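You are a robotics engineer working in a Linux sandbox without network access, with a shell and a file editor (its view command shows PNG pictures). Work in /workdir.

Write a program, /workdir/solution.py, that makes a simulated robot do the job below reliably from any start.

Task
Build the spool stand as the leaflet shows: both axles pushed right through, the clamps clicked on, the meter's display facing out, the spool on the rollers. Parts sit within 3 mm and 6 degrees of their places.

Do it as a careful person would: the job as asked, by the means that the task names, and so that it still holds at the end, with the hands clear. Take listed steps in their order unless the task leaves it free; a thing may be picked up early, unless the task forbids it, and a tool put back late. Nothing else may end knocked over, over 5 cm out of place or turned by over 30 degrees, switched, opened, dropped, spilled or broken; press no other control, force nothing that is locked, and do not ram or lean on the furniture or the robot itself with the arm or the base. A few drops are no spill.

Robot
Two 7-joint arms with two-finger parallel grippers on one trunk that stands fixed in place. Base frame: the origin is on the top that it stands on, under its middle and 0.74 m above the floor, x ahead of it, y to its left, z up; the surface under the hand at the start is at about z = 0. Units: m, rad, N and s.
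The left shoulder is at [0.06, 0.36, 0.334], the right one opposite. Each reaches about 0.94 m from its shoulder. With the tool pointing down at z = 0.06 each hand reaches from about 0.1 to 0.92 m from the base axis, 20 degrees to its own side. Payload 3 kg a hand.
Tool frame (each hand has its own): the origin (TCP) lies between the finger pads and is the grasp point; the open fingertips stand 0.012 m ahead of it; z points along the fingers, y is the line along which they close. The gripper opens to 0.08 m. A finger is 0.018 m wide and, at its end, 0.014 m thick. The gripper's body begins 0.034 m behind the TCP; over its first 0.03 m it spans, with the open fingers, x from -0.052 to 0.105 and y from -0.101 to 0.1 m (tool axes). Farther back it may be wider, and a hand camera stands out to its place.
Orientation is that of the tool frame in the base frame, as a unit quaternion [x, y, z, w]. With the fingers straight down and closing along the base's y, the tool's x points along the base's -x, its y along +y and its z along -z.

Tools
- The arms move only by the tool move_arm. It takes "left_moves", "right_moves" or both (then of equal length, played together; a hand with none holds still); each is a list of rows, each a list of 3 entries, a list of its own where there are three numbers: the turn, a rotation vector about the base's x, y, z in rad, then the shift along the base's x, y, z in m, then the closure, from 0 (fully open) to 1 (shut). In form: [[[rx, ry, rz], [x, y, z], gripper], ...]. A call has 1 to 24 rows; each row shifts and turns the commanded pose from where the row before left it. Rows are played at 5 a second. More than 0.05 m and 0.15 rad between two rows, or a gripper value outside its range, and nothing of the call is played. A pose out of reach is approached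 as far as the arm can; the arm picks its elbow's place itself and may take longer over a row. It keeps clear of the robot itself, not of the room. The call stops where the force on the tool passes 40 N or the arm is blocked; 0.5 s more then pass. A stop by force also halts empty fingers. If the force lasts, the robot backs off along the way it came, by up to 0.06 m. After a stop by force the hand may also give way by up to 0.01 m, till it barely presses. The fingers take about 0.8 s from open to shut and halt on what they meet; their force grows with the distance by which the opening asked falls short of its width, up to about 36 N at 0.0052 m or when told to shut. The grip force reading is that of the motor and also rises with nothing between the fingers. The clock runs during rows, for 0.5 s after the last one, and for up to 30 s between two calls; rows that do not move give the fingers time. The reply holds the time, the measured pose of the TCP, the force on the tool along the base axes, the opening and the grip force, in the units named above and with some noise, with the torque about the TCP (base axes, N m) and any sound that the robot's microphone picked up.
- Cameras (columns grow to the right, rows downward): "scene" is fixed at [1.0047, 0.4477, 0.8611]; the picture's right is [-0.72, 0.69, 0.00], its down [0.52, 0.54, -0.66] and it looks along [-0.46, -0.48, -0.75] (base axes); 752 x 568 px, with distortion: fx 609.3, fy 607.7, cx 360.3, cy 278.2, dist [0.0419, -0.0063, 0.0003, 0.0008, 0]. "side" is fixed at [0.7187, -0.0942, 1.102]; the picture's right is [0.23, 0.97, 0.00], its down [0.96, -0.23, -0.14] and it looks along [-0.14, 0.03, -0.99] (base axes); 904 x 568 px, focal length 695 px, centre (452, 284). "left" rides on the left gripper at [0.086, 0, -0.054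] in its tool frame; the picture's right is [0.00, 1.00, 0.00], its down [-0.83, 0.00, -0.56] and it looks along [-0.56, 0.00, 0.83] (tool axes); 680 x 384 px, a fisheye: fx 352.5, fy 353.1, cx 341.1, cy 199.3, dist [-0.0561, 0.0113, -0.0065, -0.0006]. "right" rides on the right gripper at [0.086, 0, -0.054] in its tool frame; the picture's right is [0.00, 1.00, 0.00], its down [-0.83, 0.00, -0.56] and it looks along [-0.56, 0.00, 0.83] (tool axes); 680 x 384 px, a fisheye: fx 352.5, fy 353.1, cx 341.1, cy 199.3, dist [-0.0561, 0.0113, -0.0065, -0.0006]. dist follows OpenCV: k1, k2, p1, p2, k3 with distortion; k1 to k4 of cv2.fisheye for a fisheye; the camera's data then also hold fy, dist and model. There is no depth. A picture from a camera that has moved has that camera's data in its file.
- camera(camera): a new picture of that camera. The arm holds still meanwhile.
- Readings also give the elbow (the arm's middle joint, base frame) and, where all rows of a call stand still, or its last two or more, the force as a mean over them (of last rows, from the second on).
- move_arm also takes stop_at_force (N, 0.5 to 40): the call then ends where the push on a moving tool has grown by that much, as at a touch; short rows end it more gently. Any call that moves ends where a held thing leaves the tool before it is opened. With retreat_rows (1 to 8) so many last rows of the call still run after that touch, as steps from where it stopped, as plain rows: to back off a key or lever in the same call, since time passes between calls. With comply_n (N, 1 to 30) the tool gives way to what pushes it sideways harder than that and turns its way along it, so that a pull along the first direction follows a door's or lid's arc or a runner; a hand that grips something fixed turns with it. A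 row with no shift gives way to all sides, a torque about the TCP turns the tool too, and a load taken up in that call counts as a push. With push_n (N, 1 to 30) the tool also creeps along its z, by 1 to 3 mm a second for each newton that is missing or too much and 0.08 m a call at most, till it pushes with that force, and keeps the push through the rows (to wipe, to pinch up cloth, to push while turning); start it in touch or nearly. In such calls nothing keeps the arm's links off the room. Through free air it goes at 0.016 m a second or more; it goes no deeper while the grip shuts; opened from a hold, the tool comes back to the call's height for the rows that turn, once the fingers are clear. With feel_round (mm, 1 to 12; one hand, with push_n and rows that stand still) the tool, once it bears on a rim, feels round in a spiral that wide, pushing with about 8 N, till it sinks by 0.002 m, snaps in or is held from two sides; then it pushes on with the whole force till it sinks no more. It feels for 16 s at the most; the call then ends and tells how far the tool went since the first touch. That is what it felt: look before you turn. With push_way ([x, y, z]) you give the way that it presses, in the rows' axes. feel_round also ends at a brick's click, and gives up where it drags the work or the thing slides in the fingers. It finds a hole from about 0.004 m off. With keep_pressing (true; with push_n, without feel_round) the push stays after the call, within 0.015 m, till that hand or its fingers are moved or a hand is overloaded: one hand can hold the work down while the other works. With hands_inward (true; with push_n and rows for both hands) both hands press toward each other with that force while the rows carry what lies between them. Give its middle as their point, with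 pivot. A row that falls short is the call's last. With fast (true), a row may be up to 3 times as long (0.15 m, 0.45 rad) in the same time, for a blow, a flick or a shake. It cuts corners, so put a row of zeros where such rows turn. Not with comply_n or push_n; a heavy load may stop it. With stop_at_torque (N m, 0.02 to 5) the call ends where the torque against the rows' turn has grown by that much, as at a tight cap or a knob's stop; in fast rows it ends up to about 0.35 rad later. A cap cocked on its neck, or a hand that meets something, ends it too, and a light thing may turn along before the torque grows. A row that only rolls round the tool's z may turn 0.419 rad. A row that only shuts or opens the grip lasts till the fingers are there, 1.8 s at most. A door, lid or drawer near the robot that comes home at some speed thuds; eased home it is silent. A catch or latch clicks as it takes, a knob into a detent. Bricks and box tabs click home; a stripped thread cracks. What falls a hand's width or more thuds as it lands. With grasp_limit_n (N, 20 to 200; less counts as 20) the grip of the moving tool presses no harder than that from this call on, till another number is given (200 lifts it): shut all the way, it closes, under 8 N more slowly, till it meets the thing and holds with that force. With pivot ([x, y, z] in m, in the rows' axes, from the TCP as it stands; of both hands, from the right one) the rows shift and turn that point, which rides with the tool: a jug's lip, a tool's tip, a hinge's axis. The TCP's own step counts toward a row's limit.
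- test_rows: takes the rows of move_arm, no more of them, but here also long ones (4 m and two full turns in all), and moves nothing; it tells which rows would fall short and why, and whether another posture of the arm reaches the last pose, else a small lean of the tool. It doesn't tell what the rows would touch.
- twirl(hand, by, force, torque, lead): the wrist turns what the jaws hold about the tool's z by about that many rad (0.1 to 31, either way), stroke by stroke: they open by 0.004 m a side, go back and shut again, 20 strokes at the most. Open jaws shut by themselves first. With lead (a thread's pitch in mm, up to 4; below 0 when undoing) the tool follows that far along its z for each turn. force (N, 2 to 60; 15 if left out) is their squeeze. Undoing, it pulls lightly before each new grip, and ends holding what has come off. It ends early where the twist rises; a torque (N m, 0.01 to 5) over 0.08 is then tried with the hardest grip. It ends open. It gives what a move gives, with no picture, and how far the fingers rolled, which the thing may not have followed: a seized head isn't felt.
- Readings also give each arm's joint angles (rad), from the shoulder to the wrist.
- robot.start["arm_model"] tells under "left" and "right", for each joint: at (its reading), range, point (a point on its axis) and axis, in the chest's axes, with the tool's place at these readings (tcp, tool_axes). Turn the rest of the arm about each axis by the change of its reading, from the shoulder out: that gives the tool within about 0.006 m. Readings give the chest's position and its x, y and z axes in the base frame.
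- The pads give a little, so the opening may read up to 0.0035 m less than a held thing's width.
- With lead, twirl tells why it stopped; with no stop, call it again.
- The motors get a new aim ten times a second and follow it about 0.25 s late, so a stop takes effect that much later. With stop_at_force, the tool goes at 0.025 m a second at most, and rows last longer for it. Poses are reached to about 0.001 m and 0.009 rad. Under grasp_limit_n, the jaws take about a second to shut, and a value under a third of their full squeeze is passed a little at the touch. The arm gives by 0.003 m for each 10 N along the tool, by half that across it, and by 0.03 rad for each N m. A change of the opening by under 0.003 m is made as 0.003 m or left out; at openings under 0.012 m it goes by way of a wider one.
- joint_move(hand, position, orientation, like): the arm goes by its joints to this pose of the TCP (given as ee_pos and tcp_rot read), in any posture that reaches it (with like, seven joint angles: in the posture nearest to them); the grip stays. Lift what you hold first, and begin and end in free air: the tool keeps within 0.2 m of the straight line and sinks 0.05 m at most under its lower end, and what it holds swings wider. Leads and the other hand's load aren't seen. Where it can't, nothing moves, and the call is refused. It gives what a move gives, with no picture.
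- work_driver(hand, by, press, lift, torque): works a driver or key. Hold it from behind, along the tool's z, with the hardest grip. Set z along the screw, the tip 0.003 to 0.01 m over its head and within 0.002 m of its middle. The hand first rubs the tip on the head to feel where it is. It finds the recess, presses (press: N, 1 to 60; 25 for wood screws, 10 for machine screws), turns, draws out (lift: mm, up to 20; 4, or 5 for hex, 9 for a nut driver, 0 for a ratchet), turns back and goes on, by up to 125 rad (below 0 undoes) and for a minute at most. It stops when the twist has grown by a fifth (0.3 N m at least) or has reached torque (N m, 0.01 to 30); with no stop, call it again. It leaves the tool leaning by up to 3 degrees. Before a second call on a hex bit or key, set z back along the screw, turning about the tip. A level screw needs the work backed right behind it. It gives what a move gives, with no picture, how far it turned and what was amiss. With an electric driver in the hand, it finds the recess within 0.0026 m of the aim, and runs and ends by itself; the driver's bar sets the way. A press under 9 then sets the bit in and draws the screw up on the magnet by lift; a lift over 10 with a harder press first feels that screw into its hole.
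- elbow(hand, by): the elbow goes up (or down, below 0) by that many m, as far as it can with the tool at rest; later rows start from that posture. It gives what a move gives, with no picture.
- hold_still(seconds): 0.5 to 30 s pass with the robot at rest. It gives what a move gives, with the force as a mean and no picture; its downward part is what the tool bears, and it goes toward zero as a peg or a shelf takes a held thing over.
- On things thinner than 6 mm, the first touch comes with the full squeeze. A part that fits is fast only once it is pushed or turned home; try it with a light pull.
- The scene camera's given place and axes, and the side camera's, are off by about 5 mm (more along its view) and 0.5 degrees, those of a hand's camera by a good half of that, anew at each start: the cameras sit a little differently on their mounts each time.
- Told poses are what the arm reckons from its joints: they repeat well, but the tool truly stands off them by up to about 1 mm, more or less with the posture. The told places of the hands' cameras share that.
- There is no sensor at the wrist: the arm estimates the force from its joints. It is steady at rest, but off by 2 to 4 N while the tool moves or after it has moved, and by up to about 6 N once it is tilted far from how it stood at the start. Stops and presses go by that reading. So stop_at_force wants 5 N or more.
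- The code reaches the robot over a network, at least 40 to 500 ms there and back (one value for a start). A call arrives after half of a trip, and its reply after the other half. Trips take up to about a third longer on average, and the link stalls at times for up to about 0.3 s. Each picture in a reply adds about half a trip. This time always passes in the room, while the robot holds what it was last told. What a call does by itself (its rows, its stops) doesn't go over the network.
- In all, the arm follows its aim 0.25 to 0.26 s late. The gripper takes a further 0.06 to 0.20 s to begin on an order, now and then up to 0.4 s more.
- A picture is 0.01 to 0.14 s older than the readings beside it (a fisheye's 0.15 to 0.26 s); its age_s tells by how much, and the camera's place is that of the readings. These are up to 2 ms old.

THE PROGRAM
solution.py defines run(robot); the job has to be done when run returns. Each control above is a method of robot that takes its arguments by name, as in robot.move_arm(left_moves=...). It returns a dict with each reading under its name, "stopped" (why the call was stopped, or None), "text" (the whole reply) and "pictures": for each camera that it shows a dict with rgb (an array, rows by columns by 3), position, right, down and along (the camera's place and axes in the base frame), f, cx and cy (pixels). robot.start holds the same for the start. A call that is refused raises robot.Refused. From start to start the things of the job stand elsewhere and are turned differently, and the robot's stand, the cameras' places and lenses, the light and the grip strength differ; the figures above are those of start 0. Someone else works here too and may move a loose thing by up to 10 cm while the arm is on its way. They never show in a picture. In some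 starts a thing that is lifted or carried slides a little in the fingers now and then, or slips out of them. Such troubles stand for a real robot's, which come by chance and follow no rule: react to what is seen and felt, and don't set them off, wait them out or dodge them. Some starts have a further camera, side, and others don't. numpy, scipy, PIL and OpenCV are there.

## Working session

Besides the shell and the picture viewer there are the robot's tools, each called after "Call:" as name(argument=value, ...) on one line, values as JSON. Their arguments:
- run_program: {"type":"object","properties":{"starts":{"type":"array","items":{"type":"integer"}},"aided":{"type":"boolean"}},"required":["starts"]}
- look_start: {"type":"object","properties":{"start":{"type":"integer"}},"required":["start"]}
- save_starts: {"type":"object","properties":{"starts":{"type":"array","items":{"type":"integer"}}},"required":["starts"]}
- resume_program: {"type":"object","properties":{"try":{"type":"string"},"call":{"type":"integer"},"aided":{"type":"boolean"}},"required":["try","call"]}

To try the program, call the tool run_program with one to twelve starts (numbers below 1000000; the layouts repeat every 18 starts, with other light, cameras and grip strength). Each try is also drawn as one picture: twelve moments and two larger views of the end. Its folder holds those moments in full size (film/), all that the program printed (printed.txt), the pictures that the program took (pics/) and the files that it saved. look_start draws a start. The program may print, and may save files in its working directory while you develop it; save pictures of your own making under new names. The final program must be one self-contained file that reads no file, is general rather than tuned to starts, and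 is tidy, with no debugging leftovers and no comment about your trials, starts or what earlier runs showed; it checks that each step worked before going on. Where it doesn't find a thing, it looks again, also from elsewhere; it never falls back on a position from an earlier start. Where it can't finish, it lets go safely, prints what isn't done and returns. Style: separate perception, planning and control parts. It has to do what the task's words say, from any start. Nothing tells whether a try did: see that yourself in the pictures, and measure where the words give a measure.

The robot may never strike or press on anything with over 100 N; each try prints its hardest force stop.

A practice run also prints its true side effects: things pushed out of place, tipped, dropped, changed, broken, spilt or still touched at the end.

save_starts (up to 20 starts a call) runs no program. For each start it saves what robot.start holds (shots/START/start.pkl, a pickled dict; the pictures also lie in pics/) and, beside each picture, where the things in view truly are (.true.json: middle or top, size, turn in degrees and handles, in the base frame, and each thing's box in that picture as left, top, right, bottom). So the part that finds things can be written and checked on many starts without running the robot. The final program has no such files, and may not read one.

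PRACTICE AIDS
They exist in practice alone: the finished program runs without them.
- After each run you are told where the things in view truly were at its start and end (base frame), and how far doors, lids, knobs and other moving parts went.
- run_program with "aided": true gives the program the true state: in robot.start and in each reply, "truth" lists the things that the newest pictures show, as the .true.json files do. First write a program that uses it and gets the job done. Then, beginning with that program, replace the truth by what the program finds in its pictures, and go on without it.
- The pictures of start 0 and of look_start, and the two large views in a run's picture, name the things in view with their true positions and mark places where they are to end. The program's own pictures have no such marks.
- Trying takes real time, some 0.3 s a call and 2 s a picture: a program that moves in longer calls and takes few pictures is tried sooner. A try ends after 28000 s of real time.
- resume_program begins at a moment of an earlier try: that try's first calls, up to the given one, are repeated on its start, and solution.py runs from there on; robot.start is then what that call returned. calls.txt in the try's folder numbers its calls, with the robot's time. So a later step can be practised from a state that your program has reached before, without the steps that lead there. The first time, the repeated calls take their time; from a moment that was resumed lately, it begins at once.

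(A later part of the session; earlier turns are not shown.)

```bash
cd /workdir; dev/build.sh final; cmp solution.py /tmp/final_041.py && echo final_ok; cat src/60_kinematics.py src/80_control.py
```

```text
2379 solution.py
final_ok


# ---------------------------------------------------------------------------------------------
# Planning: the arm's postures
# ---------------------------------------------------------------------------------------------

class Chain:
    """An arm's kinematics, for many postures at once."""
    ELBOW_SWINGS = (0.0, -0.45, 0.45, -0.9, 0.9)
    TIGHTEST_WRIST = -0.2
    # How thick the arm is on both sides of the elbow, along the forearm, beside the wrist and at the flange.
    RADII = (0.075, 0.075, 0.07, 0.08, 0.1, 0.095, 0.085, 0.08)

    def __init__(self, model, chest):
        self.rest = np.array(model["at"])
        self.low, self.high = np.array(model["range"]).T
        self.low[5] = max(self.low[5], self.TIGHTEST_WRIST)
        self.jams = []
        self.points, self.axes = carry(chest, model["point"]), np.array(model["axis"]) @ chest[:3, :3].T
        self.tool = chest @ make_pose(model["tcp"], Rotation.from_matrix(model["tool_axes"]).as_matrix().T)

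    def forward(self, postures):
        """The joints' points and axes, and the tool's poses."""
        poses, points, axes = np.tile(np.eye(4), (len(postures), 1, 1)), [], []
        for point, axis, change in zip(self.points, self.axes, (postures - self.rest).T):
            points.append(poses[:, :3, :3] @ point + poses[:, :3, 3])
            axes.append(poses[:, :3, :3] @ axis)
            link = np.tile(np.eye(4), (len(postures), 1, 1))
            link[:, :3, :3] = turn(np.outer(change, unit(axis)))
            link[:, :3, 3] = point - link[:, :3, :3] @ point
            poses = poses @ link
        return np.stack(points, 1), np.stack(axes, 1), poses @ self.tool

    def solve(self, goals, third):
        """Postures that reach poses with the third joint held, and whether they do."""
        postures = np.tile([0, 0.3, 0, 2.0, 0, 1.0, 0], (len(goals), 1))
        postures[:, 2] = third
        wanted, have = (poses[:, :3, 3] - self.points[0] for poses in (goals, self.forward(postures)[2]))
        postures[:, 0] = np.arctan2(np.cross(have, wanted) @ self.axes[0], (have * wanted)[:, :2].sum(1))
        free = [0, 1, 3, 4, 5]
        for _ in range(16):
            points, axes, poses = self.forward(postures)
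            tip, along = poses[:, None, :3, 3], poses[:, None, :3, 2]
            miss = np.hstack([goals[:, :3, 3] - tip[:, 0], 0.3 * (goals[:, :3, 2] - along[:, 0])])
            slopes = np.dstack([np.cross(axes, tip - points), 0.3 * np.cross(axes, along)])[:, free]
            step = np.linalg.solve(slopes @ slopes.transpose(0, 2, 1) + 1e-3 * np.eye(5), slopes @ miss[..., None])
            postures[:, free] += step[..., 0] / np.maximum(1, 2 * np.abs(step).max(1))
            postures = np.clip(postures, self.low, self.high)
        have, wanted = poses[:, :3, 0], goals[:, :3, 0]
        roll = np.arctan2((np.cross(have, wanted) * axes[:, 6]).sum(1), (have * wanted).sum(1))
        middle = (self.low[6] + self.high[6]) / 2
        postures[:, 6] = middle + (roll - middle + np.pi) % (2 * np.pi) - np.pi
        return postures, np.linalg.norm(miss, axis=1) < 2 * MM

    def gaps(self, postures, obstacles):
        """How far the arm keeps from the bench and from obstacles in each posture."""
        points, axes, _ = self.forward(postures)
        elbow = [points[:, 3] + side * 0.06 * axes[:, 3] for side in SIGNS]
        along = axes[:, 4] * np.sign(self.axes[4] @ (self.points[4] - self.points[3]))
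        forearm = [points[:, 4] - back * along for back in (0.33, 0.24, 0.12, 0)]
        links = np.stack([*elbow, *forearm, points[:, 4] + 0.05 * axes[:, 5], points[:, 6]], 1).reshape(-1, 3)
        tall = [body for body in obstacles if body.corners[:, 2].max() > 0.04]
        gaps = np.min([links[:, 2], *(body.shape.distance(carry(invert(body.pose), links)) for body in tall)], 0)
        return (gaps.reshape(len(postures), -1) - self.RADII).min(1)

    def postures(self, goals, obstacles):
        """The posture that the arm would take for each pose, and its strain; that is infinite where it can't.

        The arm picks its elbow's place without regard to obstacles, and may swing it a little further than reckoned.
        """
        count, rows = len(self.ELBOW_SWINGS), np.arange(len(goals))
        postures, reached = self.solve(np.repeat(goals, count, 0), np.tile(self.ELBOW_SWINGS, len(goals)))
        room = np.minimum(postures - self.low, self.high - postures)
        strain = (2 * np.exp(-room / 0.15).sum(1) + 4 * np.exp(-room[:, 6] / 0.3) + postures[:, 2] ** 2
                  + 0.15 * postures[:, 4] ** 2 + 3 * np.exp(-(postures[:, 3] - 0.5) / 0.2))
        strain = np.where(reached & (room.min(1) > 0.08), strain, np.inf).reshape(-1, count)
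        gaps, best = self.gaps(postures, obstacles).reshape(-1, count), strain.argmin(1)
        postures, gap = postures.reshape(-1, count, 7)[rows, best], gaps[rows, best]
        likely = np.isfinite(strain) & (np.abs(self.ELBOW_SWINGS - postures[:, 2:3]) < 0.5)
        strain = strain.min(1) + 2 * np.exp(-np.abs(gap) / 0.015) - 30 * np.clip(gaps * likely, -0.04, 0).min(1)
        strain += sum(5 * np.exp(-np.linalg.norm(postures - jam, axis=1) / 0.6) for jam in self.jams)
        strain += 12 * np.maximum(-goals[:, 1, 3] * np.sign(self.points[0, 1]) - 0.15, 0)
        return postures, np.where(gap > 0, strain, np.inf)


# ---------------------------------------------------------------------------------------------
# Control
# ---------------------------------------------------------------------------------------------

def tool_at_start(robot, side):
    return make_pose(robot.start[f"{side}_ee_pos"], Rotation.from_quat(robot.start[f"{side}_tcp_rot"]).as_matrix())


class Blocked(Trouble):
    """An arm can't get to where it is sent."""


class Slip(Trouble):
    """A part has left the hand."""

    def __init__(self, part):
        super().__init__(f"the {part.kind.name} slipped out of the hand")
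        self.part = part


class Arm:
    """One arm with its gripper and camera, and the part that it holds."""

    def __init__(self, robot, side):
        start = robot.start
        self.robot, self.side, self.reply = robot, side, start
        chest = make_pose(start["chest position"], Rotation.from_matrix(start["chest axes"]).as_matrix().T)
        self.chain = Chain(start["arm_model"][side], chest)
        self.aim, self.opening, self.mount = self.pose, WIDEST, np.eye(4)
        self.load, self.grasp, self.misses, self.snaps, self.parked = None, None, 0, 0, False

    def read(self, name):
        return np.array(self.reply[f"{self.side}_{name}"])

    @property
    def pose(self):
        return make_pose(self.read("ee_pos"), Rotation.from_quat(self.read("tcp_rot")).as_matrix())

    @property
    def joints(self):
        return self.read("joint angles")

    @property
    def width(self):
        return float(self.read("grip_width")) / MM

    @property
    def holds(self):
        """Whether the jaws stand as far apart as the grasp is wide."""
        return 0.6 * self.grasp.grip.width < self.width < self.grasp.grip.width + 3

    def bodies(self, pose):
        """The hand and its load with the tool at a pose."""
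        hand = Body(hand_shape(round(max(self.width, self.opening))), pose)
        return [hand, Body(self.load.shape, pose @ invert(self.grasp.pose))] if self.load else [hand]

    def ask(self, name, **arguments):
        try:
            return getattr(self.robot, name)(**arguments)
        except self.robot.Refused as refusal:
            raise Trouble(f"the robot refused: {refusal}") from refusal

    def command(self, name, **arguments):
        self.reply = self.ask(name, **arguments)
        self.snaps += "snap" in self.reply["text"]

    def rehearse(self, poses):
        """Makes sure that the robot could take the tool through poses."""
        poses = [self.aim, *poses[::-1][::1 + len(poses) // 24][::-1]]
        rows = [[turn_between(start, end).tolist(), (end - start)[:3, 3].tolist(), 1 - self.opening / WIDEST]
                for start, end in zip(poses, poses[1:])]
        if "would fall short" in self.ask("test_rows", **{f"{self.side}_moves": rows})["text"]:
            raise Blocked(f"the {self.side} arm would fall short")

    def raise_elbow(self):
        self.command("elbow", hand=self.side, by=0.3)

    def photograph(self):
        return self.ask("camera", camera=self.side)["pictures"][self.side]

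    def look(self):
        return Picture(self.photograph(), self.mount, [Body(fingers_shape(round(self.width)), self.pose)])

    def play(self, poses, step=0.045, wait=0, touch=None):
        """Moves the tool through poses. With `touch` (N) it stops at a touch, and tells whether it got through."""
        rows, closure = [], 1 - self.opening / WIDEST
        for start, end in zip([self.aim, *poses], poses):
            rotation, shift = turn_between(start, end), (end - start)[:3, 3]
            count = int(np.ceil(max(np.linalg.norm(shift) / step, np.linalg.norm(rotation) / 0.14) - 1e-6))
            rows += [[(rotation / count).tolist(), (shift / count).tolist(), closure] for _ in range(count)]
        rows += [[[0, 0, 0], [0, 0, 0], closure]] * wait
        stopped, options, self.parked = None, {"stop_at_force": touch} if touch else {}, False
        while rows and not stopped:
            self.command("move_arm", **{f"{self.side}_moves": rows[:24]}, **options)
            rows, stopped = rows[24:], self.reply["stopped"]
        self.aim = poses[-1] if len(poses) else self.aim
        fell_short = distance(self.aim, self.pose) > 0.02
        if stopped or fell_short:
            self.aim = self.pose
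        if self.load:
            self.load.pose = self.pose @ invert(self.grasp.pose)
            if not self.holds or "left the tool" in (stopped or ""):
                part, self.load = self.load, None
                raise Slip(part)
        if stopped and not (touch and "as much as was asked" in stopped):
            self.chain.jams += [self.joints] * ("blocked" in stopped)
            raise Blocked(f"the {self.side} arm was {stopped}")
        if fell_short and not stopped:
            raise Blocked(f"the {self.side} arm fell short")
        return not stopped

    def shift(self, vector, **options):
        return self.play([moved(self.aim, vector)], **options)

    def settle(self, goal, way, within):
        """Corrects the aim until the tool and its load read as being in line with a pose."""
        marks = carry(invert(self.pose), self.load.corners) if self.load else np.zeros((1, 3))
        for _ in range(5):
            shift, rotation = (goal - self.pose)[:3, 3], turn_between(self.pose, goal)
            if np.linalg.norm(np.cross(carry(goal, marks) - carry(self.pose, marks), way), axis=1).max() < within:
                return
            rotation *= np.abs(rotation) > 0.35 * DEG
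            self.play([moved(self.aim, 0.8 * (shift - way * (shift @ way)), 0.6 * rotation)], wait=1)

    def set_jaws(self, opening):
        self.opening = opening
        self.play([], wait=2)

    def take(self, part, grasp, twist=0.0):
        """Closes in on a part from a little way back, and grips it, which turns it by the twist."""
        goal, opening = moved(part.pose @ grasp.pose, rotation=twist * Z), self.opening
        self.play([backed(goal, 0.03)], step=0.01, wait=1)
        self.settle(goal, goal[:3, 2], 0.7 * MM)
        self.shift(goal[:3, 2] * (goal[:3, 2] @ (goal - self.pose)[:3, 3]), step=0.004, wait=1, touch=8)
        if distance(self.pose, goal) < 3.5 * MM:
            part.pose = goal @ invert(grasp.pose)
            self.grasp = grasp.as_measured(part, self.pose)
            self.set_jaws(0)
            if self.holds:
                self.load, self.misses = part, 0
                part.held, part.missed = True, ()
                return
        part.missed += (goal,)
        self.let_go(opening)
        raise Trouble(f"the {self.side} hand missed the {part.kind.name}")

    def push(self, goal, way, step):
        """Pushes the load along a way, as a step asks; tells whether the tool got to its goal."""
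        def short():
            return way @ (goal - self.pose)[:3, 3] / MM

        self.shift((short() + step.beyond) * MM * way, step=step.pace * MM, wait=1, touch=step.touch)
        NOTE("push", self.load, self.load.pose, short(), (self.reply["stopped"], self.read("force"), invert(goal) @ self.pose))
        return short() < step.slack

    def press(self):
        """Presses the load down firmly, and eases off again."""
        self.shift(-18 * MM * Z, step=1.5 * MM, touch=28)
        NOTE("click", self.load, self.load.pose, self.snaps, (self.reply["stopped"], self.read("force")))
        self.play([self.pose], wait=1)

    def let_go(self, opening):
        """Opens the jaws and draws back along the fingers."""
        if self.load:
            self.load.held, self.load = False, None
        self.set_jaws(opening)
        self.shift(-0.045 * self.aim[:3, 2], step=0.012, wait=2)
```

```bash
cd /workdir; cat src/70_planning.py
```

```text
# ---------------------------------------------------------------------------------------------
# Planning: routes, viewpoints and grasps
# ---------------------------------------------------------------------------------------------

def tilt(pose):
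    """The angle between the fingers and straight down."""
    return float(np.arccos(np.clip(-pose[2, 2], -1, 1)))


def backed(pose, by):
    """The tool's pose drawn back along its fingers."""
    return moved(pose, -by * pose[:3, 2])


def cheapest(options, extra, most=3000):
    """Of (cost, option) pairs, the option that costs least with its extra cost, which is slow to find."""
    best, least = None, np.inf
    for cost, option in sorted(options, key=lambda pair: pair[0])[:most]:
        if cost < least and cost + (more := extra(option)) < least:
            best, least = option, cost + more
    return best


def keep_off_wall(arm, poses, postures, wall):
    """Shifts those of some poses away from the wall in which the arm or the hand would come too close to it."""
    for _ in range(3):
        postures, reached = arm.chain.solve(poses, postures[:, 2])
        hand = [min(body.gap([wall], 0.02) for body in arm.bodies(pose)) - 0.011 for pose in poses]
        gaps = np.minimum(arm.chain.gaps(postures, [wall]) * reached, hand)
        if gaps.min() > -MM:
            return
        poses[:, :3, 3] += np.outer(np.maximum(-gaps, 0), wall.pose[:3, 1])


def keep_over(arm, poses, obstacles, floor):
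    """Lifts the poses of a route as far as is needed to pass over obstacles and to stay over a floor."""
    rises = np.zeros(len(poses))
    for k, pose in enumerate(poses):
        while True:
            bodies = arm.bodies(moved(pose, rises[k] * Z))
            if min(body.corners[:, 2].min() for body in bodies) > floor and clearance(bodies, obstacles, 0.02) > 0.011:
                break
            rises[k] += 0.008
            if pose[2, 3] + rises[k] > 0.5:
                raise Trouble("there is no free way for the hand")
    heights = poses[:, 2, 3] + rises
    heights = np.max([np.r_[heights[0], heights[:-1]], heights, np.r_[heights[1:], heights[-1]]], axis=0)
    if rises.any():
        poses[:, 2, 3] = np.minimum(np.maximum.accumulate(heights), np.maximum.accumulate(heights[::-1])[::-1])


def plan_route(arm, goal, posture, obstacles, floor):
    """Poses that take the tool to a goal, as straight and as low over a floor as is safe."""
    count = 2 + int(max(distance(arm.aim, goal) / 0.025, np.abs(posture - arm.joints).max() / 0.12))
    shares = np.linspace(0, 1, count)[:, None]
    postures = arm.joints + shares * (posture - arm.joints)
    poses = arm.chain.forward(postures)[2]
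    poses[:, :3, 3] = arm.aim[:3, 3] + shares * (goal - arm.aim)[:3, 3]
    poses[0], poses[-1] = arm.aim, goal
    wall = next(body for body in obstacles if body.shape is WALL)
    keep_off_wall(arm, poses, postures, wall)
    keep_over(arm, poses, [body for body in obstacles if body.shape not in (WALL, TRUNK)], floor)
    keep_off_wall(arm, poses, postures, wall)
    return [*poses, goal]


def view_pose(target, far, rotation):
    """The tool's pose with which its camera looks at a point from so far away."""
    return make_pose(target - rotation @ (CAMERA + far * SIGHT), rotation)


def plan_view(arms, target, far, obstacles, unlike=(), sides=(), lowest=0.0):
    """An arm and a pose to look at a point, if possible from one of some sides and unlike some earlier pictures."""
    rotations = [yaw @ turn(lean * DEG * Y) @ DOWN for yaw in turns(Z, 12) for lean in (-15, 5, 25, 45)]
    poses = np.array([view_pose(target, far, rotation) for rotation in rotations])
    sights = poses[:, :3, :3] @ SIGHT
    costs = np.where(poses[:, 2, 3] > lowest, 3 * (1 + sights[:, 2]), np.inf)
    costs += sum(8 * np.maximum(sights @ unit(target - picture.eye) - 0.7, 0) for picture in unlike)
    costs += 6 * np.min([1 + sights @ side for side in (sides if len(sides) else [0 * Z])], axis=0)
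    options = []
    for arm in arms:
        postures, strains = arm.chain.postures(poses, obstacles)
        efforts = costs + strains + 0.15 * np.abs(postures - arm.joints).sum(1) + 0.1 * (1 + poses[:, 0, 0])
        options += [(effort, (arm, pose)) for effort, pose in zip(efforts, poses) if np.isfinite(effort)]
    screens = [body for body in obstacles if body.gap_to_points(target[None], MM) > 0]

    def blocked(view):
        arm, pose = view
        eye = carry(pose, CAMERA)
        if clearance(arm.bodies(pose), obstacles, 0.03) < 0.02:
            return np.inf
        return 8 * any(body.hides(eye, (target + 0.03 * unit(eye - target))[None]) for body in screens)

    view = cheapest(options, blocked)
    if not view:
        raise Trouble("there is no place to look from")
    return view


@dataclass(eq=False)
class Grasp:
    """The tool's pose in a part's frame, with its grip and with how little it is liked."""
    pose: np.ndarray
    grip: Grip
    cost: float = 0.0

    def as_measured(self, part, tool):
        """The grasp that a tool really has on a part, which the pads keep centred and square."""
        change = invert(part.pose @ self.pose) @ tool
        rotation = turn(turn_between(np.eye(4), change) * Y)
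        return Grasp(self.pose @ make_pose(change[:3, 3] * (1, 0, 1), rotation), self.grip)


@lru_cache(maxsize=None)
def grasps_of(kind):
    """All grasps on a kind of part; those that hold its bulk out of the camera's sight cost more."""
    grasps = []
    for grip in kind.grips:
        for sign, spin, back in itertools.product(SIGNS, turns(Y, 24), grip.backs):
            pose = make_pose(np.array(grip.spot) * MM, turn(swing(Y, sign * grip.axis)) @ spin)
            unseen = max(0.0, -carry(invert(pose), kind.shape.middle)[0] - 15 * MM)
            grasps.append(Grasp(backed(pose, back * MM), grip, grip.cost + 0.3 * grip.backs.index(back) + 100 * unseen))
    return grasps


class Site:
    """A part's pose among obstacles, and the shifts by which it is brought there or taken away.

    With a `twist`, the hand comes so far askew about the vertical, and its jaws turn the part as they shut.
    """

    def __init__(self, body, alike, shifts, obstacles, twist=0.0):
        self.body, self.alike, self.shifts, self.obstacles, self.twist = body, alike, shifts, obstacles, twist
        self.rooms = {}

    def room(self, tool, grip):
        """The room (mm) that open jaws can leave on each side of the part, and a cost for how tight it all is."""
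        key = (tool.round(4) + 0.0).tobytes(), grip.width
        if key not in self.rooms:
            self.rooms[key] = self._room(tool, grip)
        return self.rooms[key]

    def _room(self, tool, grip):
        def keep(hands, obstacles, margin):
            return all(clearance([hand], obstacles, margin * MM) >= margin * MM for hand in hands)

        gripping, *closed = (Body(hand_shape(int(grip.width)), moved(tool, shift)) for shift in (0 * Z, *self.shifts))
        if keep([gripping, *closed], self.obstacles, -1):
            slant = ((grip.width + 18 * abs(np.sin(self.twist))) / np.cos(self.twist) - grip.width) / 2
            for room, margin, cost in ((grip.room, 2.5, 0), (5, 1.5, 0.3), (3, 0.2, 1.5), (3, -1, 5)):
                room += slant
                opened = (Body(hand_shape(opening_for(grip.width, room)), backed(tool, by)) for by in (0, 0.015, 0.04))
                if keep(opened, [self.body, *self.obstacles], margin):
                    return room, cost + sum(1.5 * (not keep(closed, self.obstacles, gap)) for gap in (0.5, 2))
        return 0, np.inf

    def reaches(self, arms, grasps):
        """The ways in which the arms can reach grasps on the part, as upright as its like poses allow."""
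        poses = np.array([self.body.pose @ make_pose(rotation=alike) for alike in self.alike])
        tools = poses @ np.array([grasp.pose for grasp in grasps])[:, None]
        tools[..., :3, :3] = turn(self.twist * Z) @ tools[..., :3, :3]
        downs = -tools[..., 2, 2]
        which, like = np.nonzero((downs > np.cos(64 * DEG)) & (downs > downs.max(1, keepdims=True) - 0.04))
        tools, reaches = tools[which, like], []
        _, first, same = np.unique(tools.round(4).reshape(-1, 16) + 0.0, True, True, axis=0)
        for arm in arms if len(tools) else ():
            postures, strains = arm.chain.postures(tools[first], self.obstacles)
            costs = (strains + 0.05 * np.abs(postures - arm.joints).sum(1))[same.ravel()]
            reaches += [Reach(arm, grasps[k], tool, cost + 3 * tilt(tool) ** 2 + 4 * abs(self.twist), self)
                        for k, tool, cost in zip(which, tools, costs) if np.isfinite(cost)]
        return reaches


def opening_for(width, room):
    return int(min(width + 2 * room, WIDEST))


@dataclass(eq=False)
class Reach:
    """An arm's tool at a grasp on a part."""
    arm: "Arm"
    grasp: Grasp
    tool: np.ndarray
    cost: float
    site: Site

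    @property
    def opening(self):
        return opening_for(self.grasp.grip.width, self.site.room(self.tool, self.grasp.grip)[0])

    def raised(self, by):
        """The same reach with the part so much higher."""
        body = Body(self.site.body.shape, moved(self.site.body.pose, by * Z))
        site = Site(body, self.site.alike, self.site.shifts, self.site.obstacles)
        return replace(self, tool=moved(self.tool, by * Z), site=site)

    @property
    def tightness(self):
        return self.site.room(self.tool, self.grasp.grip)[1] if self.site else 0.0


def pick_reaches(arms, part, scene, *ignored):
    """The ways to pick a part up, askew if there is no room otherwise, and unlike those that have missed it."""
    def failures(reach):
        return sum(np.exp(-distance(reach.tool, tool) / 0.012 - angle(reach.tool, tool) / 3) for tool in part.missed)

    reaches, obstacles = [], scene.obstacles(part, *ignored)
    for twist in np.array([0, -25, 25, -50, 50]) * DEG:
        site = Site(part, [np.eye(3)], [scene.way_out(part)], obstacles, twist)
        reaches += [replace(reach, cost=reach.cost + 2 * failures(reach))
                    for reach in site.reaches(arms, grasps_of(part.kind)) if failures(reach) < 1.5]
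        if twist >= 0 and len(part.missed) < 2 and (best := easiest(reaches)) and best.tightness < 5:
            break
    return reaches


def in_the_way(arms, part, step, scene):
    """A loose part that keeps the hands from picking up another one or from seating it, or None."""
    others = [other for other in scene.parts if not other.step and other not in (part, scene.base)]
    if seat_reaches(arms, part, step, scene):
        place, ways = part.middle, lambda other: pick_reaches(arms, part, scene, other)
    else:
        place, ways = scene.seat(step)[:3, 3], lambda other: seat_reaches(arms, part, step, scene, other)
    others = sorted(others, key=lambda other: np.linalg.norm(other.middle - place))[:4]
    return next((other for other in others if easiest(ways(other))), None)


def open_tracks(part, scene, tried):
    """A level shift for each way in which a part could be pushed, with a cost for the room that it then lacks."""
    others = scene.bodies(part)
    wedged = min(part.gap(others, 0.03), 0) - 1.5 * MM
    for way in (yaw @ scene.board[:3, 0] for yaw in turns(Z, 12)):
        gains = []
        for far in np.arange(1, 6) * 0.01:
            body = Body(part.shape, moved(part.pose, far * way))
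            gap = body.gap(others, 0.03)
            if gap < wedged or not covers(BENCH, scene.board, body.middle + 0.04 * way):
                break
            gains.append((200 * gap + 20 * far, far))
        if gains[2:]:
            gain, far = max(gains[2:])
            yield 3 * sum(max(0.0, way @ unit(shift)) for shift in tried) - gain, far * way


def plan_shove(arms, part, tracks, scene):
    """An arm, a pose of its shut fingers 2 mm from a part, and a shift that pushes that along a track; or None."""
    hand, obstacles, heights = hand_shape(0), scene.obstacles(part), part.corners[:, 2]
    leans = [np.zeros(3), *(s * 25 * DEG * axis for s in SIGNS for axis in (X, Y))]

    def start(shift, tip, rotation):
        """The tool's pose drawn back from where its tip is in the part, until it is clear of that."""
        tool = backed(make_pose(tip, rotation), 0.012)
        while (gap := part.gap([Body(hand, tool)], 3 * MM)) < 1.8 * MM:
            tool = moved(tool, (gap - 2 * MM) * unit(shift))
        return tool

    def strains(tool):
        return [arm.chain.postures(np.array([tool, backed(tool, 0.045)]), obstacles)[1].mean() for arm in arms]

    def blocked(option):
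        tool, shift = start(*option), option[0]
        going = (clearance([Body(hand, moved(tool, share * shift))], obstacles, MM) for share in np.linspace(0, 1, 5))
        coming = (clearance([Body(hand, backed(tool, by))], [part, *obstacles], MM) for by in (0.015, 0.045))
        misses = part.gap([Body(hand, moved(tool, 8 * MM * unit(shift)))], MM) > 0
        return np.inf if misses or any(gap < MM for gap in itertools.chain(going, coming)) else min(strains(tool))

    options = []
    for (cost, shift), aside, share in itertools.product(tracks, (0, -0.6, 0.6), (0.3, 0.7)):
        tip = part.middle + aside * part.shape.radius * np.cross(Z, unit(shift))
        tip[2] = heights.min() + share * np.ptp(heights)
        facing = turn(np.arctan2(shift[1], shift[0]) * Z)
        options += [(cost + abs(aside) + share + np.linalg.norm(lean), (shift, tip, facing @ yaw @ turn(lean) @ DOWN))
                    for yaw in turns(Z, 4) for lean in leans]
    if option := cheapest(options, blocked):
        tool = start(*option)
        return arms[np.argmin(strains(tool))], tool, option[0]
    return None


def seat_site(part, step, scene, *ignored):
    seat = scene.seat(step)
    out = -seat[:3, :3] @ step.way * MM
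    return Site(Body(part.shape, moved(seat, out * step.drop)), part.kind.alike,
                [out * step.depth / 2, out * step.depth, step.rise * Z], scene.obstacles(part, *ignored))


def seat_reaches(arms, part, step, scene, *ignored):
    """The ways in which the arms can seat a part; those that give the camera a flat view of the stand cost more."""
    reaches = seat_site(part, step, scene, *ignored).reaches(arms, grasps_of(part.kind))
    for reach in reaches:
        reach.cost += 6 * max(0.0, np.cos(32 * DEG) + reach.tool[2, :3] @ SIGHT)
    return [reach for reach in reaches if np.isfinite(reach.tightness)]


def easiest(reaches):
    """The reach that costs least among those that have room, or None."""
    return cheapest([(reach.grasp.cost + reach.cost, reach) for reach in reaches], lambda reach: reach.tightness)


def plan_direct(picks, seats):
    """A reach to pick a part up with, with which the same hand can also seat it."""
    seats_by_grasp = {}
    for seat in seats:
        seats_by_grasp.setdefault((seat.arm, seat.grasp), []).append(seat)
    options = [(pick.grasp.cost + pick.cost + seat.cost, (pick, seat))
               for pick in picks for seat in seats_by_grasp.get((pick.arm, pick.grasp), ())]
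    pair = cheapest(options, lambda pair: np.inf if np.isinf(pair[0].tightness) else sum(r.tightness for r in pair))
    return pair and pair[0]


def plan_seat(arm, step, scene):
    """The reach with which a hand can seat the part that it holds; once over the place, it keeps to its choice."""
    reaches = seat_site(arm.load, step, scene).reaches([arm], [arm.grasp])
    for reach in reaches:
        reach.cost -= 3 * (distance(reach.tool, arm.pose) < 0.06 and angle(reach.tool, arm.pose) < 5 * DEG)
    return easiest(reaches)


def free_spots(part, scene, bodies, count):
    """Places on the board, well apart, with room round them and near a part but not where it was put before."""
    grid = flat_grid(np.linspace(-0.08, 0.08, 5), np.linspace(-0.36, 0.36, 37), 0.015)
    spots = carry(scene.board, grid.reshape(-1, 3))
    free = np.min([body.shape.distance(carry(invert(body.pose), spots)) for body in bodies], axis=0)
    costs = 1.2 * np.linalg.norm(spots - part.middle, axis=1) - 40 * np.minimum(free, part.shape.radius + 0.05)
    costs += sum(np.linalg.norm((spots - rest)[:, :2], axis=1) < 0.05 for rest in part.rests)
    for _ in range(count):
        spot = spots[costs.argmin()]
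        yield costs.min(), spot
        costs[np.linalg.norm(spots - spot, axis=1) < 0.05] = np.inf


def plan_rest(arm, part, grasp, scene, seats=None, clear_of=()):
    """The reach with which a hand can put a part down on the board, clear of some bodies; if seats are given, so that
    it can be taken to one of them."""
    @lru_cache(maxsize=None)
    def serves(site):
        arms, grasps = (list(dict.fromkeys(column)) for column in zip(*((seat.arm, seat.grasp) for seat in seats)))
        return bool(plan_direct(site.reaches(arms, grasps), seats))

    def hindrance(option):
        reach, site = option
        return reach.tightness if seats is None or np.isinf(reach.tightness) or seats and serves(site) else np.inf

    obstacles, others, options = scene.obstacles(part), [*scene.bodies(part), *clear_of], []
    for (cost, spot), up in itertools.product(free_spots(part, scene, others, 4), part.kind.rests):
        bodies = [Body(part.shape, pose) for pose in resting_poses(part.kind, spot, BOARD_TOP, [up])]
        reaches = [reach for body in bodies if body.gap(others, 8 * MM) >= 8 * MM
                   for reach in Site(body, part.kind.alike, [0.02 * Z], obstacles).reaches([arm], [grasp])]
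        options += [(cost + fall + reach.cost, (reach.raised(fall * MM), reach.site))
                    for reach in sorted(reaches, key=lambda reach: reach.cost)[:20] for fall in (1, 5, 15)]
    option = cheapest(options, hindrance)
    return option and option[0]


def plan_by_board(picks, seats, part, scene):
    """A reach to pick a part up with, to put it down again in a way in which it can be taken to its seat."""
    def stands(pick):
        return min((alike @ pick.grasp.pose[:3, 2])[2] for alike in part.kind.alike) < -0.6

    picks = sorted(filter(stands, picks), key=lambda pick: pick.grasp.cost + pick.cost)
    picks = itertools.islice((pick for pick in picks if pick.tightness < 2), 4)
    return next((pick for pick in picks if plan_rest(pick.arm, part, pick.grasp, scene, seats)), None)


@lru_cache(maxsize=None)
def hands_fit(offset, first_width, second_width):
    """Whether two hands, one at an offset from the other, can pass a part; only their fingers may come close."""
    hands = (np.eye(4), first_width), (np.reshape(offset, (4, 4)), second_width)
    for by, margin in ((0.0, 1.5 * MM), (0.012, 1.5 * MM), (0.04, 8 * MM)):
        for (still, held), (moving, width) in (hands, hands[::-1]):
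            coming = Body(hand_shape(opening_for(width, 6)), backed(moving, by))
            if Body(hand_shape(int(held)), still).gap([coming], margin) < margin:
                return False
    return Body(HAND_BODY, np.eye(4)).gap([Body(HAND_BODY, hands[1][0])], 8 * MM) >= 8 * MM


def plan_meeting(giver, giving, taker, taking, shape, scene):
    """The pose, low over a free piece of the board, in which a part can be handed over; None if there is none."""
    left, right = (grasp.pose[:3, 2] for grasp in (giving, taking)[::1 if giver.side == "left" else -1])
    upright = turn(swing(unit(right - left), Y))
    obstacles = scene.obstacles()
    spots = carry(scene.board, [(0.02, y, z) for y in (-0.22, -0.14, 0, 0.14, 0.22) for z in (0.12, 0.16, 0.21)])
    risks = [15 * spot[2] + sum(3 if part is scene.base else 0.4 for part in scene.parts if not part.held
                                and part.gap_to_points(spot[None] * (1, 1, 0), 1) < 0.05) for spot in spots]
    rotations = [turn(yaw * DEG * Z) @ roll @ upright for yaw in (-30, 0, 30) for roll in turns(Y, 12)]
    poses = np.array([make_pose(spot - r @ shape.middle, r) for spot in spots for r in rotations])
    costs = np.repeat(risks, len(rotations))
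    hands = [(arm, backed(grasp.pose, by)) for arm, grasp in ((giver, giving), (taker, taking)) for by in (0, 0.12)]
    for arm, tool in hands:
        tools = poses @ tool
        worth = np.isfinite(costs) & (tools[:, 2, 2] < 0.15)
        costs[~worth] = np.inf
        if worth.any():
            costs[worth] += arm.chain.postures(tools[worth], obstacles)[1]

    def blocked(pose):
        bodies = [Body(hand_shape(WIDEST), pose @ tool) for _, tool in hands]
        return np.inf if clearance([Body(shape, pose), *bodies], obstacles, 0.02) < 0.02 else 0

    return cheapest([pair for pair in zip(costs, poses) if np.isfinite(pair[0])], blocked, 150)


def plan_handover(picks, seats, shape, scene):
    """A reach to pick a part up with, one of the other arm to seat it with, and the pose to pass it in; or None."""
    def fitting(reaches):
        best = {}
        for reach in sorted(reaches, key=lambda reach: reach.grasp.cost + reach.cost):
            if (reach.arm, reach.grasp) not in best and np.isfinite(reach.tightness):
                best[reach.arm, reach.grasp] = reach
        return [(reach.grasp.cost + reach.cost + reach.tightness, reach) for reach in best.values()]

    options = []
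    for (first, pick), (second, seat) in itertools.product(fitting(picks), fitting(seats)):
        offset = invert(pick.grasp.pose) @ seat.grasp.pose
        if pick.arm is not seat.arm and offset[2, 2] < 0.3:
            cost = first + second + abs(offset[2, 2] + 0.5) - 20 * np.linalg.norm(offset[:3, 3])
            options.append((cost, tuple(offset.round(5).flat), pick, seat))
    fits = ((pick, seat) for _, offset, pick, seat in sorted(options, key=lambda option: option[0])
            if hands_fit(offset, pick.grasp.grip.width, seat.grasp.grip.width))
    for pick, seat in itertools.islice(fits, 12):
        meeting = plan_meeting(pick.arm, pick.grasp, seat.arm, seat.grasp, shape, scene)
        if meeting is not None:
            return pick, seat, meeting
    return None
```

```bash
cd /workdir; cat src/90_job.py
```

```text
# ---------------------------------------------------------------------------------------------
# The job
# ---------------------------------------------------------------------------------------------

# Where on the board the hands look to see all of the bench.
SURVEY = [(-0.09, 0.05), (0.08, 0.17), (-0.09, 0.29), (0.08, 0.41),
          (0.08, -0.41), (-0.09, -0.29), (0.08, -0.17), (-0.09, -0.05)]
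# By how many mm a part is set off its reckoned way, try after try, after each look; then it is gripped anew.
NUDGES = np.array([[(0, 0), (0, 1.2), (0, -1.2), (1.2, 0), (-1.2, 0)],
                   [(0, 0), (1.3, 1.3), (-1.3, -1.3), (1.3, -1.3), (-1.3, 1.3)]])
# How high over the bench a hand travels: with a load, which may slip, and without one.
LOW, HIGH = 0.028, 0.15
# How many moves a step may take before the job is given up.
PATIENCE = 36


class Job:
    def __init__(self, robot):
        self.robot = robot
        self.arms = [Arm(robot, side) for side in ("left", "right")]
        self.scene = Scene([Picture(data) for data in robot.start["pictures"].values()])
        self.vain_hunts = dict.fromkeys(KINDS, 0)
        self.shoves = {kind: [] for kind in KINDS}
        self.dead_ends = 0

    def other(self, arm):
        return self.arms[arm is self.arms[0]]

    def go(self, arm, goal, floor=LOW, wait=2, onward=()):
        """Takes a hand to a pose over whatever is in the way, if it could then go on through some more poses.

        If it is hindered, it backs off toward the middle.
        """
        arm.aim, obstacles = arm.pose, self.scene.obstacles()
        postures, strains = arm.chain.postures(goal[None], obstacles)
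        if not np.isfinite(strains[0]):
            raise Trouble(f"the {arm.side} arm can't reach there")
        route = plan_route(arm, goal, postures[0], obstacles, floor)
        try:
            arm.rehearse([*route, *onward])
            arm.play(route, wait=wait)
        except Blocked:
            arm.chain.jams.append(postures[0])
            arm.shift(0.05 * unit(carry(self.scene.board, 0.4 * Z) - arm.aim[:3, 3]), step=0.02)
            raise
        if abs(arm.joints[2]) > abs(postures[0, 2]) + 0.3:
            arm.raise_elbow()

    def park(self, arm):
        """Clears a hand away to its own side."""
        if not arm.parked:
            self.go(arm, make_pose((0.48, 0.42 if arm.side == "left" else -0.40, 0.33), DOWN), HIGH, wait=0)
            arm.parked = True

    # Looking

    def look_at(self, target, far, arms=None, **wishes):
        """A picture of a point from above, by an empty hand."""
        arms = [arm for arm in arms or self.arms if not arm.load]
        arm, pose = plan_view(arms, target, far, self.scene.obstacles(), **wishes)
        self.park(self.other(arm))
        self.go(arm, pose, HIGH)
        return arm.look()

    def survey(self):
        """Looks the bench over with both hands, and finds out how their cameras sit."""
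        first = self.robot.start["pictures"]
        shots = {arm: [(first[arm.side], tool_at_start(self.robot, arm.side))] for arm in self.arms}
        for x, y in SURVEY:
            target = carry(self.scene.board, (x, y, 0))
            for arm in self.arms[::1 if y > 0 else -1]:
                with contextlib.suppress(Trouble):
                    _, pose = plan_view([arm], target, 0.41, self.scene.obstacles(), lowest=0.28)
                    self.park(self.other(arm))
                    arm.opening = WIDEST
                    self.go(arm, pose, HIGH)
                    shots[arm].append((arm.photograph(), arm.pose))
                    break
        pictures = []
        for arm in self.arms:
            arm.mount = find_mount(shots[arm])
            NOTE("mount", None, arm.mount, 0, arm.side)
            pictures += [Picture(data, arm.mount, [Body(fingers_shape(WIDEST), tool)]) for data, tool in shots[arm][1:]]
        self.scene.search_all(pictures)
        return pictures

    def look_round(self, place, far, count):
        """Pictures of a place from different sides."""
        pictures = []
        with contextlib.suppress(Trouble):
            for _ in range(count):
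                pictures.append(self.look_at(place, far, unlike=pictures))
        return pictures

    def overviews(self, kind):
        """Ever more pictures of where such parts were last, and then of the whole bench; each time with how many
        places in them are worth a closer look."""
        for part in [part for part in self.scene.lost if part.kind is kind][:-3:-1]:
            pictures = []
            for sides in np.outer(SIGNS, self.scene.board[:3, 1]), np.outer(SIGNS, self.scene.board[:3, 0]):
                for side in sides:
                    with contextlib.suppress(Trouble):
                        pictures.append(self.look_at(part.middle * (1, 1, 0) + 0.03 * Z, 0.33, sides=[side]))
                yield pictures, 2
        yield self.survey(), 5

    def hunt(self, kind):
        """Looks for a missing part, and takes a close look at whatever might be it."""
        scene, missing, seen = self.scene, self.scene.missing(kind), []
        for pictures, count in self.overviews(kind):
            places = likely_places(kind, scene.views(pictures), scene.board, count + len(seen)) if pictures else []
            places = [place for place in places if all(np.linalg.norm(place - other) > 0.025 for other in seen)]
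            for place in places[:count]:
                if scene.missing(kind) == missing:
                    seen.append(place)
                    scene.search(kind, self.look_round(place, 0.2 + kind.shape.radius, 3), place)
            if scene.missing(kind) < missing:
                return
        self.vain_hunts[kind] += 1

    def find_stand(self, picture):
        """Finds the stand in a picture or, if it has moved out of that, in pictures from elsewhere."""
        scene = self.scene
        if not scene.follow_stand([picture]):
            if not scene.search_stand([picture]):
                scene.search_stand(self.look_round(scene.base.middle, 0.35, 2))
            raise Trouble("the stand is not where it was")

    def see_display(self, meter, picture):
        """Looks at both faces of the meter, as far as they can be seen, until its display shows."""
        orient_meter(meter, picture, self.scene.bodies(meter))
        for facing in (meter.pose[:3, 0], -meter.pose[:3, 0]):
            if not meter.display_seen and abs(facing[2]) < 0.7:
                picture = self.look_at(meter.middle, 0.22, sides=[facing])
                self.scene.confirm(meter, [picture], 3)
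                orient_meter(meter, picture, self.scene.bodies(meter))

    def show_display(self, arm):
        """Holds the meter up before the other hand's camera, to see which way round it is."""
        meter, viewer = arm.load, self.other(arm)
        for side, spin in itertools.product((1, -1), turns(X, 4)):
            view = view_pose(METER.shape.middle, 0.2, spin @ turn(swing(SIGHT, -side * X)))
            meeting = plan_meeting(arm, arm.grasp, viewer, Grasp(view, None), meter.shape, self.scene)
            if meeting is not None and not meter.display_seen:
                self.go(arm, meeting @ arm.grasp.pose)
                self.measure_grasp(arm, arm.look())
                self.come_up(viewer, meeting @ view)
                picture, hand = viewer.look(), arm.bodies(arm.pose)[:1]
                meter.pose, found = fit_edges(meter, [picture], hand, (4, 1.5, 4, 1, 3, 1), arm.pose)
                NOTE("shown", meter, meter.pose, found, 0)
                if found > 0.4:
                    orient_meter(meter, picture, hand)
                    arm.grasp = Grasp(invert(meter.pose) @ arm.pose, arm.grasp.grip)
                self.draw_away(viewer)
        if not meter.display_seen:
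            raise Trouble("the meter's display is not to be seen")

    def inspect(self, part, step, picture=None):
        """Takes a part as seated if pictures from two sides show it so, and tells whether they do.

        One of them is enough if the first is given, by the hand that has put the part there.
        """
        scene, placed = self.scene, bool(picture)
        pictures, sides = [picture] * placed, [scene.base.pose[:3, :3] @ side for side in step.shows_from]
        for count in range(2):
            if count == len(pictures):
                middle = carry(scene.seat(step), part.shape.middle)
                pictures.append(self.look_at(middle, 0.2 + part.shape.radius, unlike=pictures, sides=sides))
            self.find_stand(pictures[count])
            sits = scene.fit_seated(part, step, pictures[count], 1.5 if placed else 5) and self.is_fast(step)
            if sits == placed:
                break
        if sits:
            scene.put(part, step)
        return sits

    # Handling

    def plan_pick(self, part, step):
        """The reach to pick a part up with: for a step, to seat it at once or else to get it into another grasp."""
        picks = pick_reaches(self.arms, part, self.scene)
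        if part.kind is not step.kind:
            return easiest(picks)
        seats = seat_reaches(self.arms, part, step, self.scene)
        if not seats:
            return None
        return (plan_direct(picks, seats) or len(part.rests) < 3 and plan_by_board(picks, seats, part, self.scene)
                or (plan_handover(picks, seats, part.shape, self.scene) or [easiest(picks)])[0])

    def look_over(self, part, step):
        """A picture of a part from the side on which a jaw will touch it, if that can be told."""
        far, picture = 0.22 + part.shape.radius, None
        if reach := self.plan_pick(part, step):
            with contextlib.suppress(Trouble):
                sides = np.outer(SIGNS, reach.tool[:3, 1])
                picture = self.look_at(part.middle, far, [reach.arm], sides=sides, lowest=HIGH)
        picture = picture or self.look_at(part.middle, far, lowest=HIGH)
        self.scene.confirm(part, [picture], 4)
        part.pose = squared(part.kind, part.pose, self.scene.board)
        return picture

    def fetch(self, step):
        """Picks up the nearest part for a step, or else whatever lies in the way of that."""
        scene, seat = self.scene, self.scene.seat(step)
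        may_sit = self.vain_hunts[step.kind] or any(distance(part.pose, seat) < 0.08 for part in scene.lost[-1:])
        if scene.missing(step.kind) and may_sit and self.inspect(Part(step.kind.shape, seat, step.kind), step):
            return
        if scene.missing(step.kind) and self.vain_hunts[step.kind] < (1 if scene.loose(step.kind) else 3):
            self.hunt(step.kind)
        if not scene.loose(step.kind):
            raise Trouble(f"no {step.kind.name} is to be seen")
        part = min(scene.loose(step.kind), key=lambda part: distance(part.pose, seat))
        if not self.pick_up(part, step):
            other = in_the_way(self.arms, part, step, scene)
            if not (other and self.pick_up(other, step)):
                self.dislodge(part)

    def shove(self, arm, tool, shift):
        """Takes shut fingers to a pose, and pushes what is in front of them by a shift."""
        NOTE("shove", None, None, 0, (tool, shift))
        self.park(self.other(arm))
        arm.opening = 0
        self.go(arm, backed(tool, 0.045), HIGH if arm.parked else LOW, onward=[tool, moved(tool, shift)])
        if arm.play([tool], step=0.004, wait=1, touch=8):
            arm.shift(shift, step=np.linalg.norm(shift) / 8, wait=1, touch=6)
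            arm.shift(-2 * MM * unit(shift))
        arm.shift(-0.045 * arm.aim[:3, 2], step=0.012)

    def dislodge(self, part):
        """Pushes a part that can't be gripped a little way into the open, where it has to be found again."""
        tried = self.shoves[part.kind]
        plan = plan_shove(self.arms, part, open_tracks(part, self.scene, tried), self.scene)
        if plan:
            tried.append(plan[2])
            self.shove(*plan)
        self.scene.forget(part)
        if not plan:
            self.dead_ends += 1
            raise Trouble(f"there is no way to get at the {part.kind.name}")

    def pick_up(self, part, step):
        """Picks a part up, unless it turns out to sit in one of its places; tells whether there was a way."""
        scene, overview = self.scene, self.look_over(part, step)
        if part.kind is step.kind is METER:
            self.see_display(part, overview)
        for other in self.open_steps(part.kind):
            if scene.in_place(part, other) and self.is_fast(other):
                scene.put(part, other)
                return True
        reach = self.plan_pick(part, step)
        if not reach:
            return False
        arm, planned = reach.arm, part.pose
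        self.park(self.other(arm))
        arm.opening = reach.opening
        self.go(arm, backed(reach.tool, 0.045), HIGH if arm.parked else LOW,
                onward=[reach.tool, moved(reach.tool, scene.way_out(part))])
        scene.confirm(part, [overview, arm.look()], 2.5)
        if distance(planned, part.pose) > 8 * MM:
            raise Trouble(f"the {part.kind.name} has moved")
        way_out = scene.way_out(part)
        arm.take(part, reach.grasp, reach.site.twist)
        arm.shift(way_out, step=0.008)
        return True

    def set_down(self, arm, seats=None, clear_of=()):
        """Lowers the load on to the board and lets it go, if there is a place for it; tells whether there was."""
        reach = plan_rest(arm, arm.load, arm.grasp, self.scene, seats, clear_of)
        if reach:
            self.go(arm, moved(reach.tool, 0.03 * Z))
            arm.shift(-0.018 * Z, step=0.01)
            arm.shift(-0.015 * Z, step=1.5 * MM, touch=6)
            arm.load.rests += (arm.load.middle,)
            arm.let_go(reach.opening)
        return bool(reach)

    def lay_aside(self, arm, step):
        """Puts the load down, if it can where it is not in the way of the axles or of the part that a step needs."""
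        scene = self.scene
        wanted = [part for part in scene.loose(step.kind) if arm.load.kind is not step.kind]
        rooms = [Body(ELBOW_ROOM, make_pose(part.middle * (1, 1, 0))) for part in wanted]
        lanes = [Body(LANE, scene.base.pose)] * bool(scene.loose(AXLE))
        if not (self.set_down(arm, clear_of=rooms + lanes) or self.set_down(arm, clear_of=lanes)):
            raise Trouble("there is no place to put it down")

    def regrip(self, arm, step):
        """Gets the load out of a grasp that does not serve: by way of the board, or of the other hand."""
        seats = seat_reaches(self.arms, arm.load, step, self.scene)
        if not (len(arm.load.rests) < 3 and self.set_down(arm, seats) or self.hand_over(arm, seats)):
            self.lay_aside(arm, step)

    def come_up(self, arm, goal):
        """Brings a hand to the other one, along its fingers."""
        self.go(arm, backed(goal, 0.075), HIGH, wait=0)
        arm.play([goal], step=0.02, wait=2)

    def draw_away(self, arm):
        arm.shift(-0.075 * arm.aim[:3, 2], step=0.03)
        self.park(arm)

    def hand_over(self, giver, seats):
        """Passes a part to the other hand, if that one can take it in a way to seat it; tells whether it could."""
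        part, taker = giver.load, self.other(giver)
        plan = plan_handover([Reach(giver, giver.grasp, giver.pose, 0.0, None)], seats, part.shape, self.scene)
        if not plan:
            return False
        _, reach, meeting = plan
        self.go(giver, meeting @ giver.grasp.pose)
        if self.measure_grasp(giver, giver.look()) > 2.5 * MM:
            raise Trouble(f"the {part.kind.name} has slid in the hand")
        taker.opening = opening_for(reach.grasp.grip.width, 6)
        self.come_up(taker, backed(part.pose @ reach.grasp.pose, 0.045))
        try:
            part.pose, _ = fit_edges(part, [taker.look()], giver.bodies(giver.pose)[:1], (2, 2, 2, 1, 1, 1))
            NOTE("hand", part, part.pose, _, 0)
            taker.take(part, reach.grasp)
        except Trouble:
            self.draw_away(taker)
            raise
        giver.load = None
        giver.let_go(opening_for(giver.grasp.grip.width, 6))
        self.draw_away(giver)
        return True

    def measure_grasp(self, arm, picture):
        """Finds a hand's load in its own picture; gives how far that is from where it was thought to be."""
        part, before = arm.load, arm.load.corners
        self.scene.fit_load(part, picture, arm.pose)
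        arm.grasp = Grasp(invert(part.pose) @ arm.pose, arm.grasp.grip)
        return np.linalg.norm(part.corners - before, axis=1).max()

    def take_bearings(self, arm):
        """Finds the stand and the hand's load in one picture."""
        picture = arm.look()
        self.find_stand(picture)
        self.measure_grasp(arm, picture)

    def line_up(self, arm, step):
        """Holds a part over its place; gives the reach that seats it, or None if the hand's grasp has none."""
        for count in range(5):
            reach = plan_seat(arm, step, self.scene)
            view = reach and moved(reach.tool, step.rise * Z)
            if not reach or count and distance(view, arm.pose) < 8 * MM and angle(view, arm.pose) < 5 * DEG:
                return reach
            self.go(arm, view)
            self.take_bearings(arm)
        arm.misses += 1
        raise Trouble(f"the {step.kind.name} does not stay put in the hand")

    def insert(self, arm, step, reach):
        """Takes a part into its place; if it does not go in, it is drawn out again."""
        part, axes = arm.load, self.scene.base.pose[:3, :3]
        way = axes @ step.way
        entry = moved(reach.tool, -way * (step.depth - step.drop + 2) * MM)
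        over = moved(entry, (arm.aim - entry)[2, 3] * Z)
        arm.play([over, moved(entry, -way * 3 * MM)], step=0.02, wait=1)
        for nudge in NUDGES[arm.misses] @ (axes[:, 0], np.cross(way, axes[:, 0])) * MM:
            arm.settle(moved(entry, nudge), way, 0.6 * MM)
            outside = arm.aim
            arrived = arm.push(reach.tool, way, step)
            if arrived and self.followed(arm, step):
                if step.clicks:
                    arm.press()
                if self.is_fast(step):
                    return self.release(arm, step, reach.opening)
            arm.play([outside], step=0.008, wait=1)
            if arrived:
                break
        arm.misses += 1
        arm.play([over], step=0.02)
        raise Trouble(f"the {part.kind.name} did not go in")

    def followed(self, arm, step):
        """Whether a part has gone into its place with the hand, and has not been pushed back between the pads."""
        picture = arm.look()
        self.scene.follow_stand([picture])
        self.scene.fit_load(arm.load, picture, arm.pose)
        return self.scene.in_place(arm.load, step, step.drop + step.slack / 2)

    def is_fast(self, step):
        """Whether a step's click has been heard, if it needs one."""
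        heard = sum(arm.snaps for arm in self.arms)
        return not step.clicks or heard > sum(part.step.clicks for part in self.scene.seated)

    def release(self, arm, step, opening):
        """Lets a part go in its place, and sees that it sits there."""
        part = arm.load
        arm.let_go(opening)
        if not self.inspect(part, step, arm.look()):
            raise Trouble(f"the {part.kind.name} does not sit in its place")

    def home_axles(self):
        """Pushes the axles home again, if pressing a clamp on has drawn them out a little."""
        scene = self.scene
        for _ in range(6):
            with contextlib.suppress(Trouble):
                picture = self.look_at(carry(scene.base.pose, (0, 0.04, 0.045)), 0.24)
                self.find_stand(picture)
                axles = {scene.fit_axle(part, picture): part for part in scene.seated if part.kind is AXLE}
                out = max(axles)
                if out < 1.5:
                    return
                shift = -(out + 3.5) * MM * scene.base.pose[:3, 1]
                arms = [arm for arm in self.arms if not arm.parked]
                if plan := plan_shove(arms, axles[out], [(0, shift)], scene):
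                    self.shove(*plan)
        print("An axle may stand out a little.")

    def advance(self, step):
        """Makes the next move that a step needs, from how things stand."""
        arm = next((arm for arm in self.arms if arm.load), None)
        if arm:
            self.park(self.other(arm))
        if not self.scene.base:
            self.hunt(BASE)
        elif not arm:
            self.fetch(step)
        elif arm.load.kind is not step.kind:
            self.lay_aside(arm, step)
        elif not arm.load.oriented:
            self.show_display(arm)
        elif arm.misses < len(NUDGES) and (reach := self.line_up(arm, step)):
            self.insert(arm, step, reach)
        else:
            self.regrip(arm, step)

    def open_steps(self, kind):
        return [step for step in STEPS if step.kind is kind and not self.scene.holds(step)]

    def carry_out(self, step):
        for _ in range(PATIENCE):
            try:
                self.advance(step)
            except Trouble as trouble:
                print(f"{step.kind.name}: {trouble}")
                NOTE("trouble", None, None, 0, str(trouble))
                if isinstance(trouble, Slip):
                    self.scene.forget(trouble.part)
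            if self.scene.holds(step):
                return
            if self.dead_ends > 3:
                break
        raise Trouble(f"the {step.kind.name} could not be put in")

    def build(self):
        self.survey()
        for kind in filter(self.scene.missing, KINDS):
            self.hunt(kind)
        for step in STEPS:
            while not self.scene.holds(step):
                self.carry_out(step)
            if step.clicks:
                self.home_axles()

    def stand_back(self):
        """Puts down what is held, and takes the hands away."""
        for arm in sorted(self.arms, key=lambda arm: bool(arm.load)):
            for _ in range(3):
                with contextlib.suppress(Trouble):
                    if arm.load:
                        self.set_down(arm)
                    self.park(arm)


def run(robot):
    job = Job(robot)
    try:
        job.build()
    except Trouble as trouble:
        undone = ", ".join(step.kind.name for step in STEPS if not job.scene.holds(step))
        print(f"Stopped: {trouble}. Not done: {undone}.")
    finally:
        job.stand_back()
```

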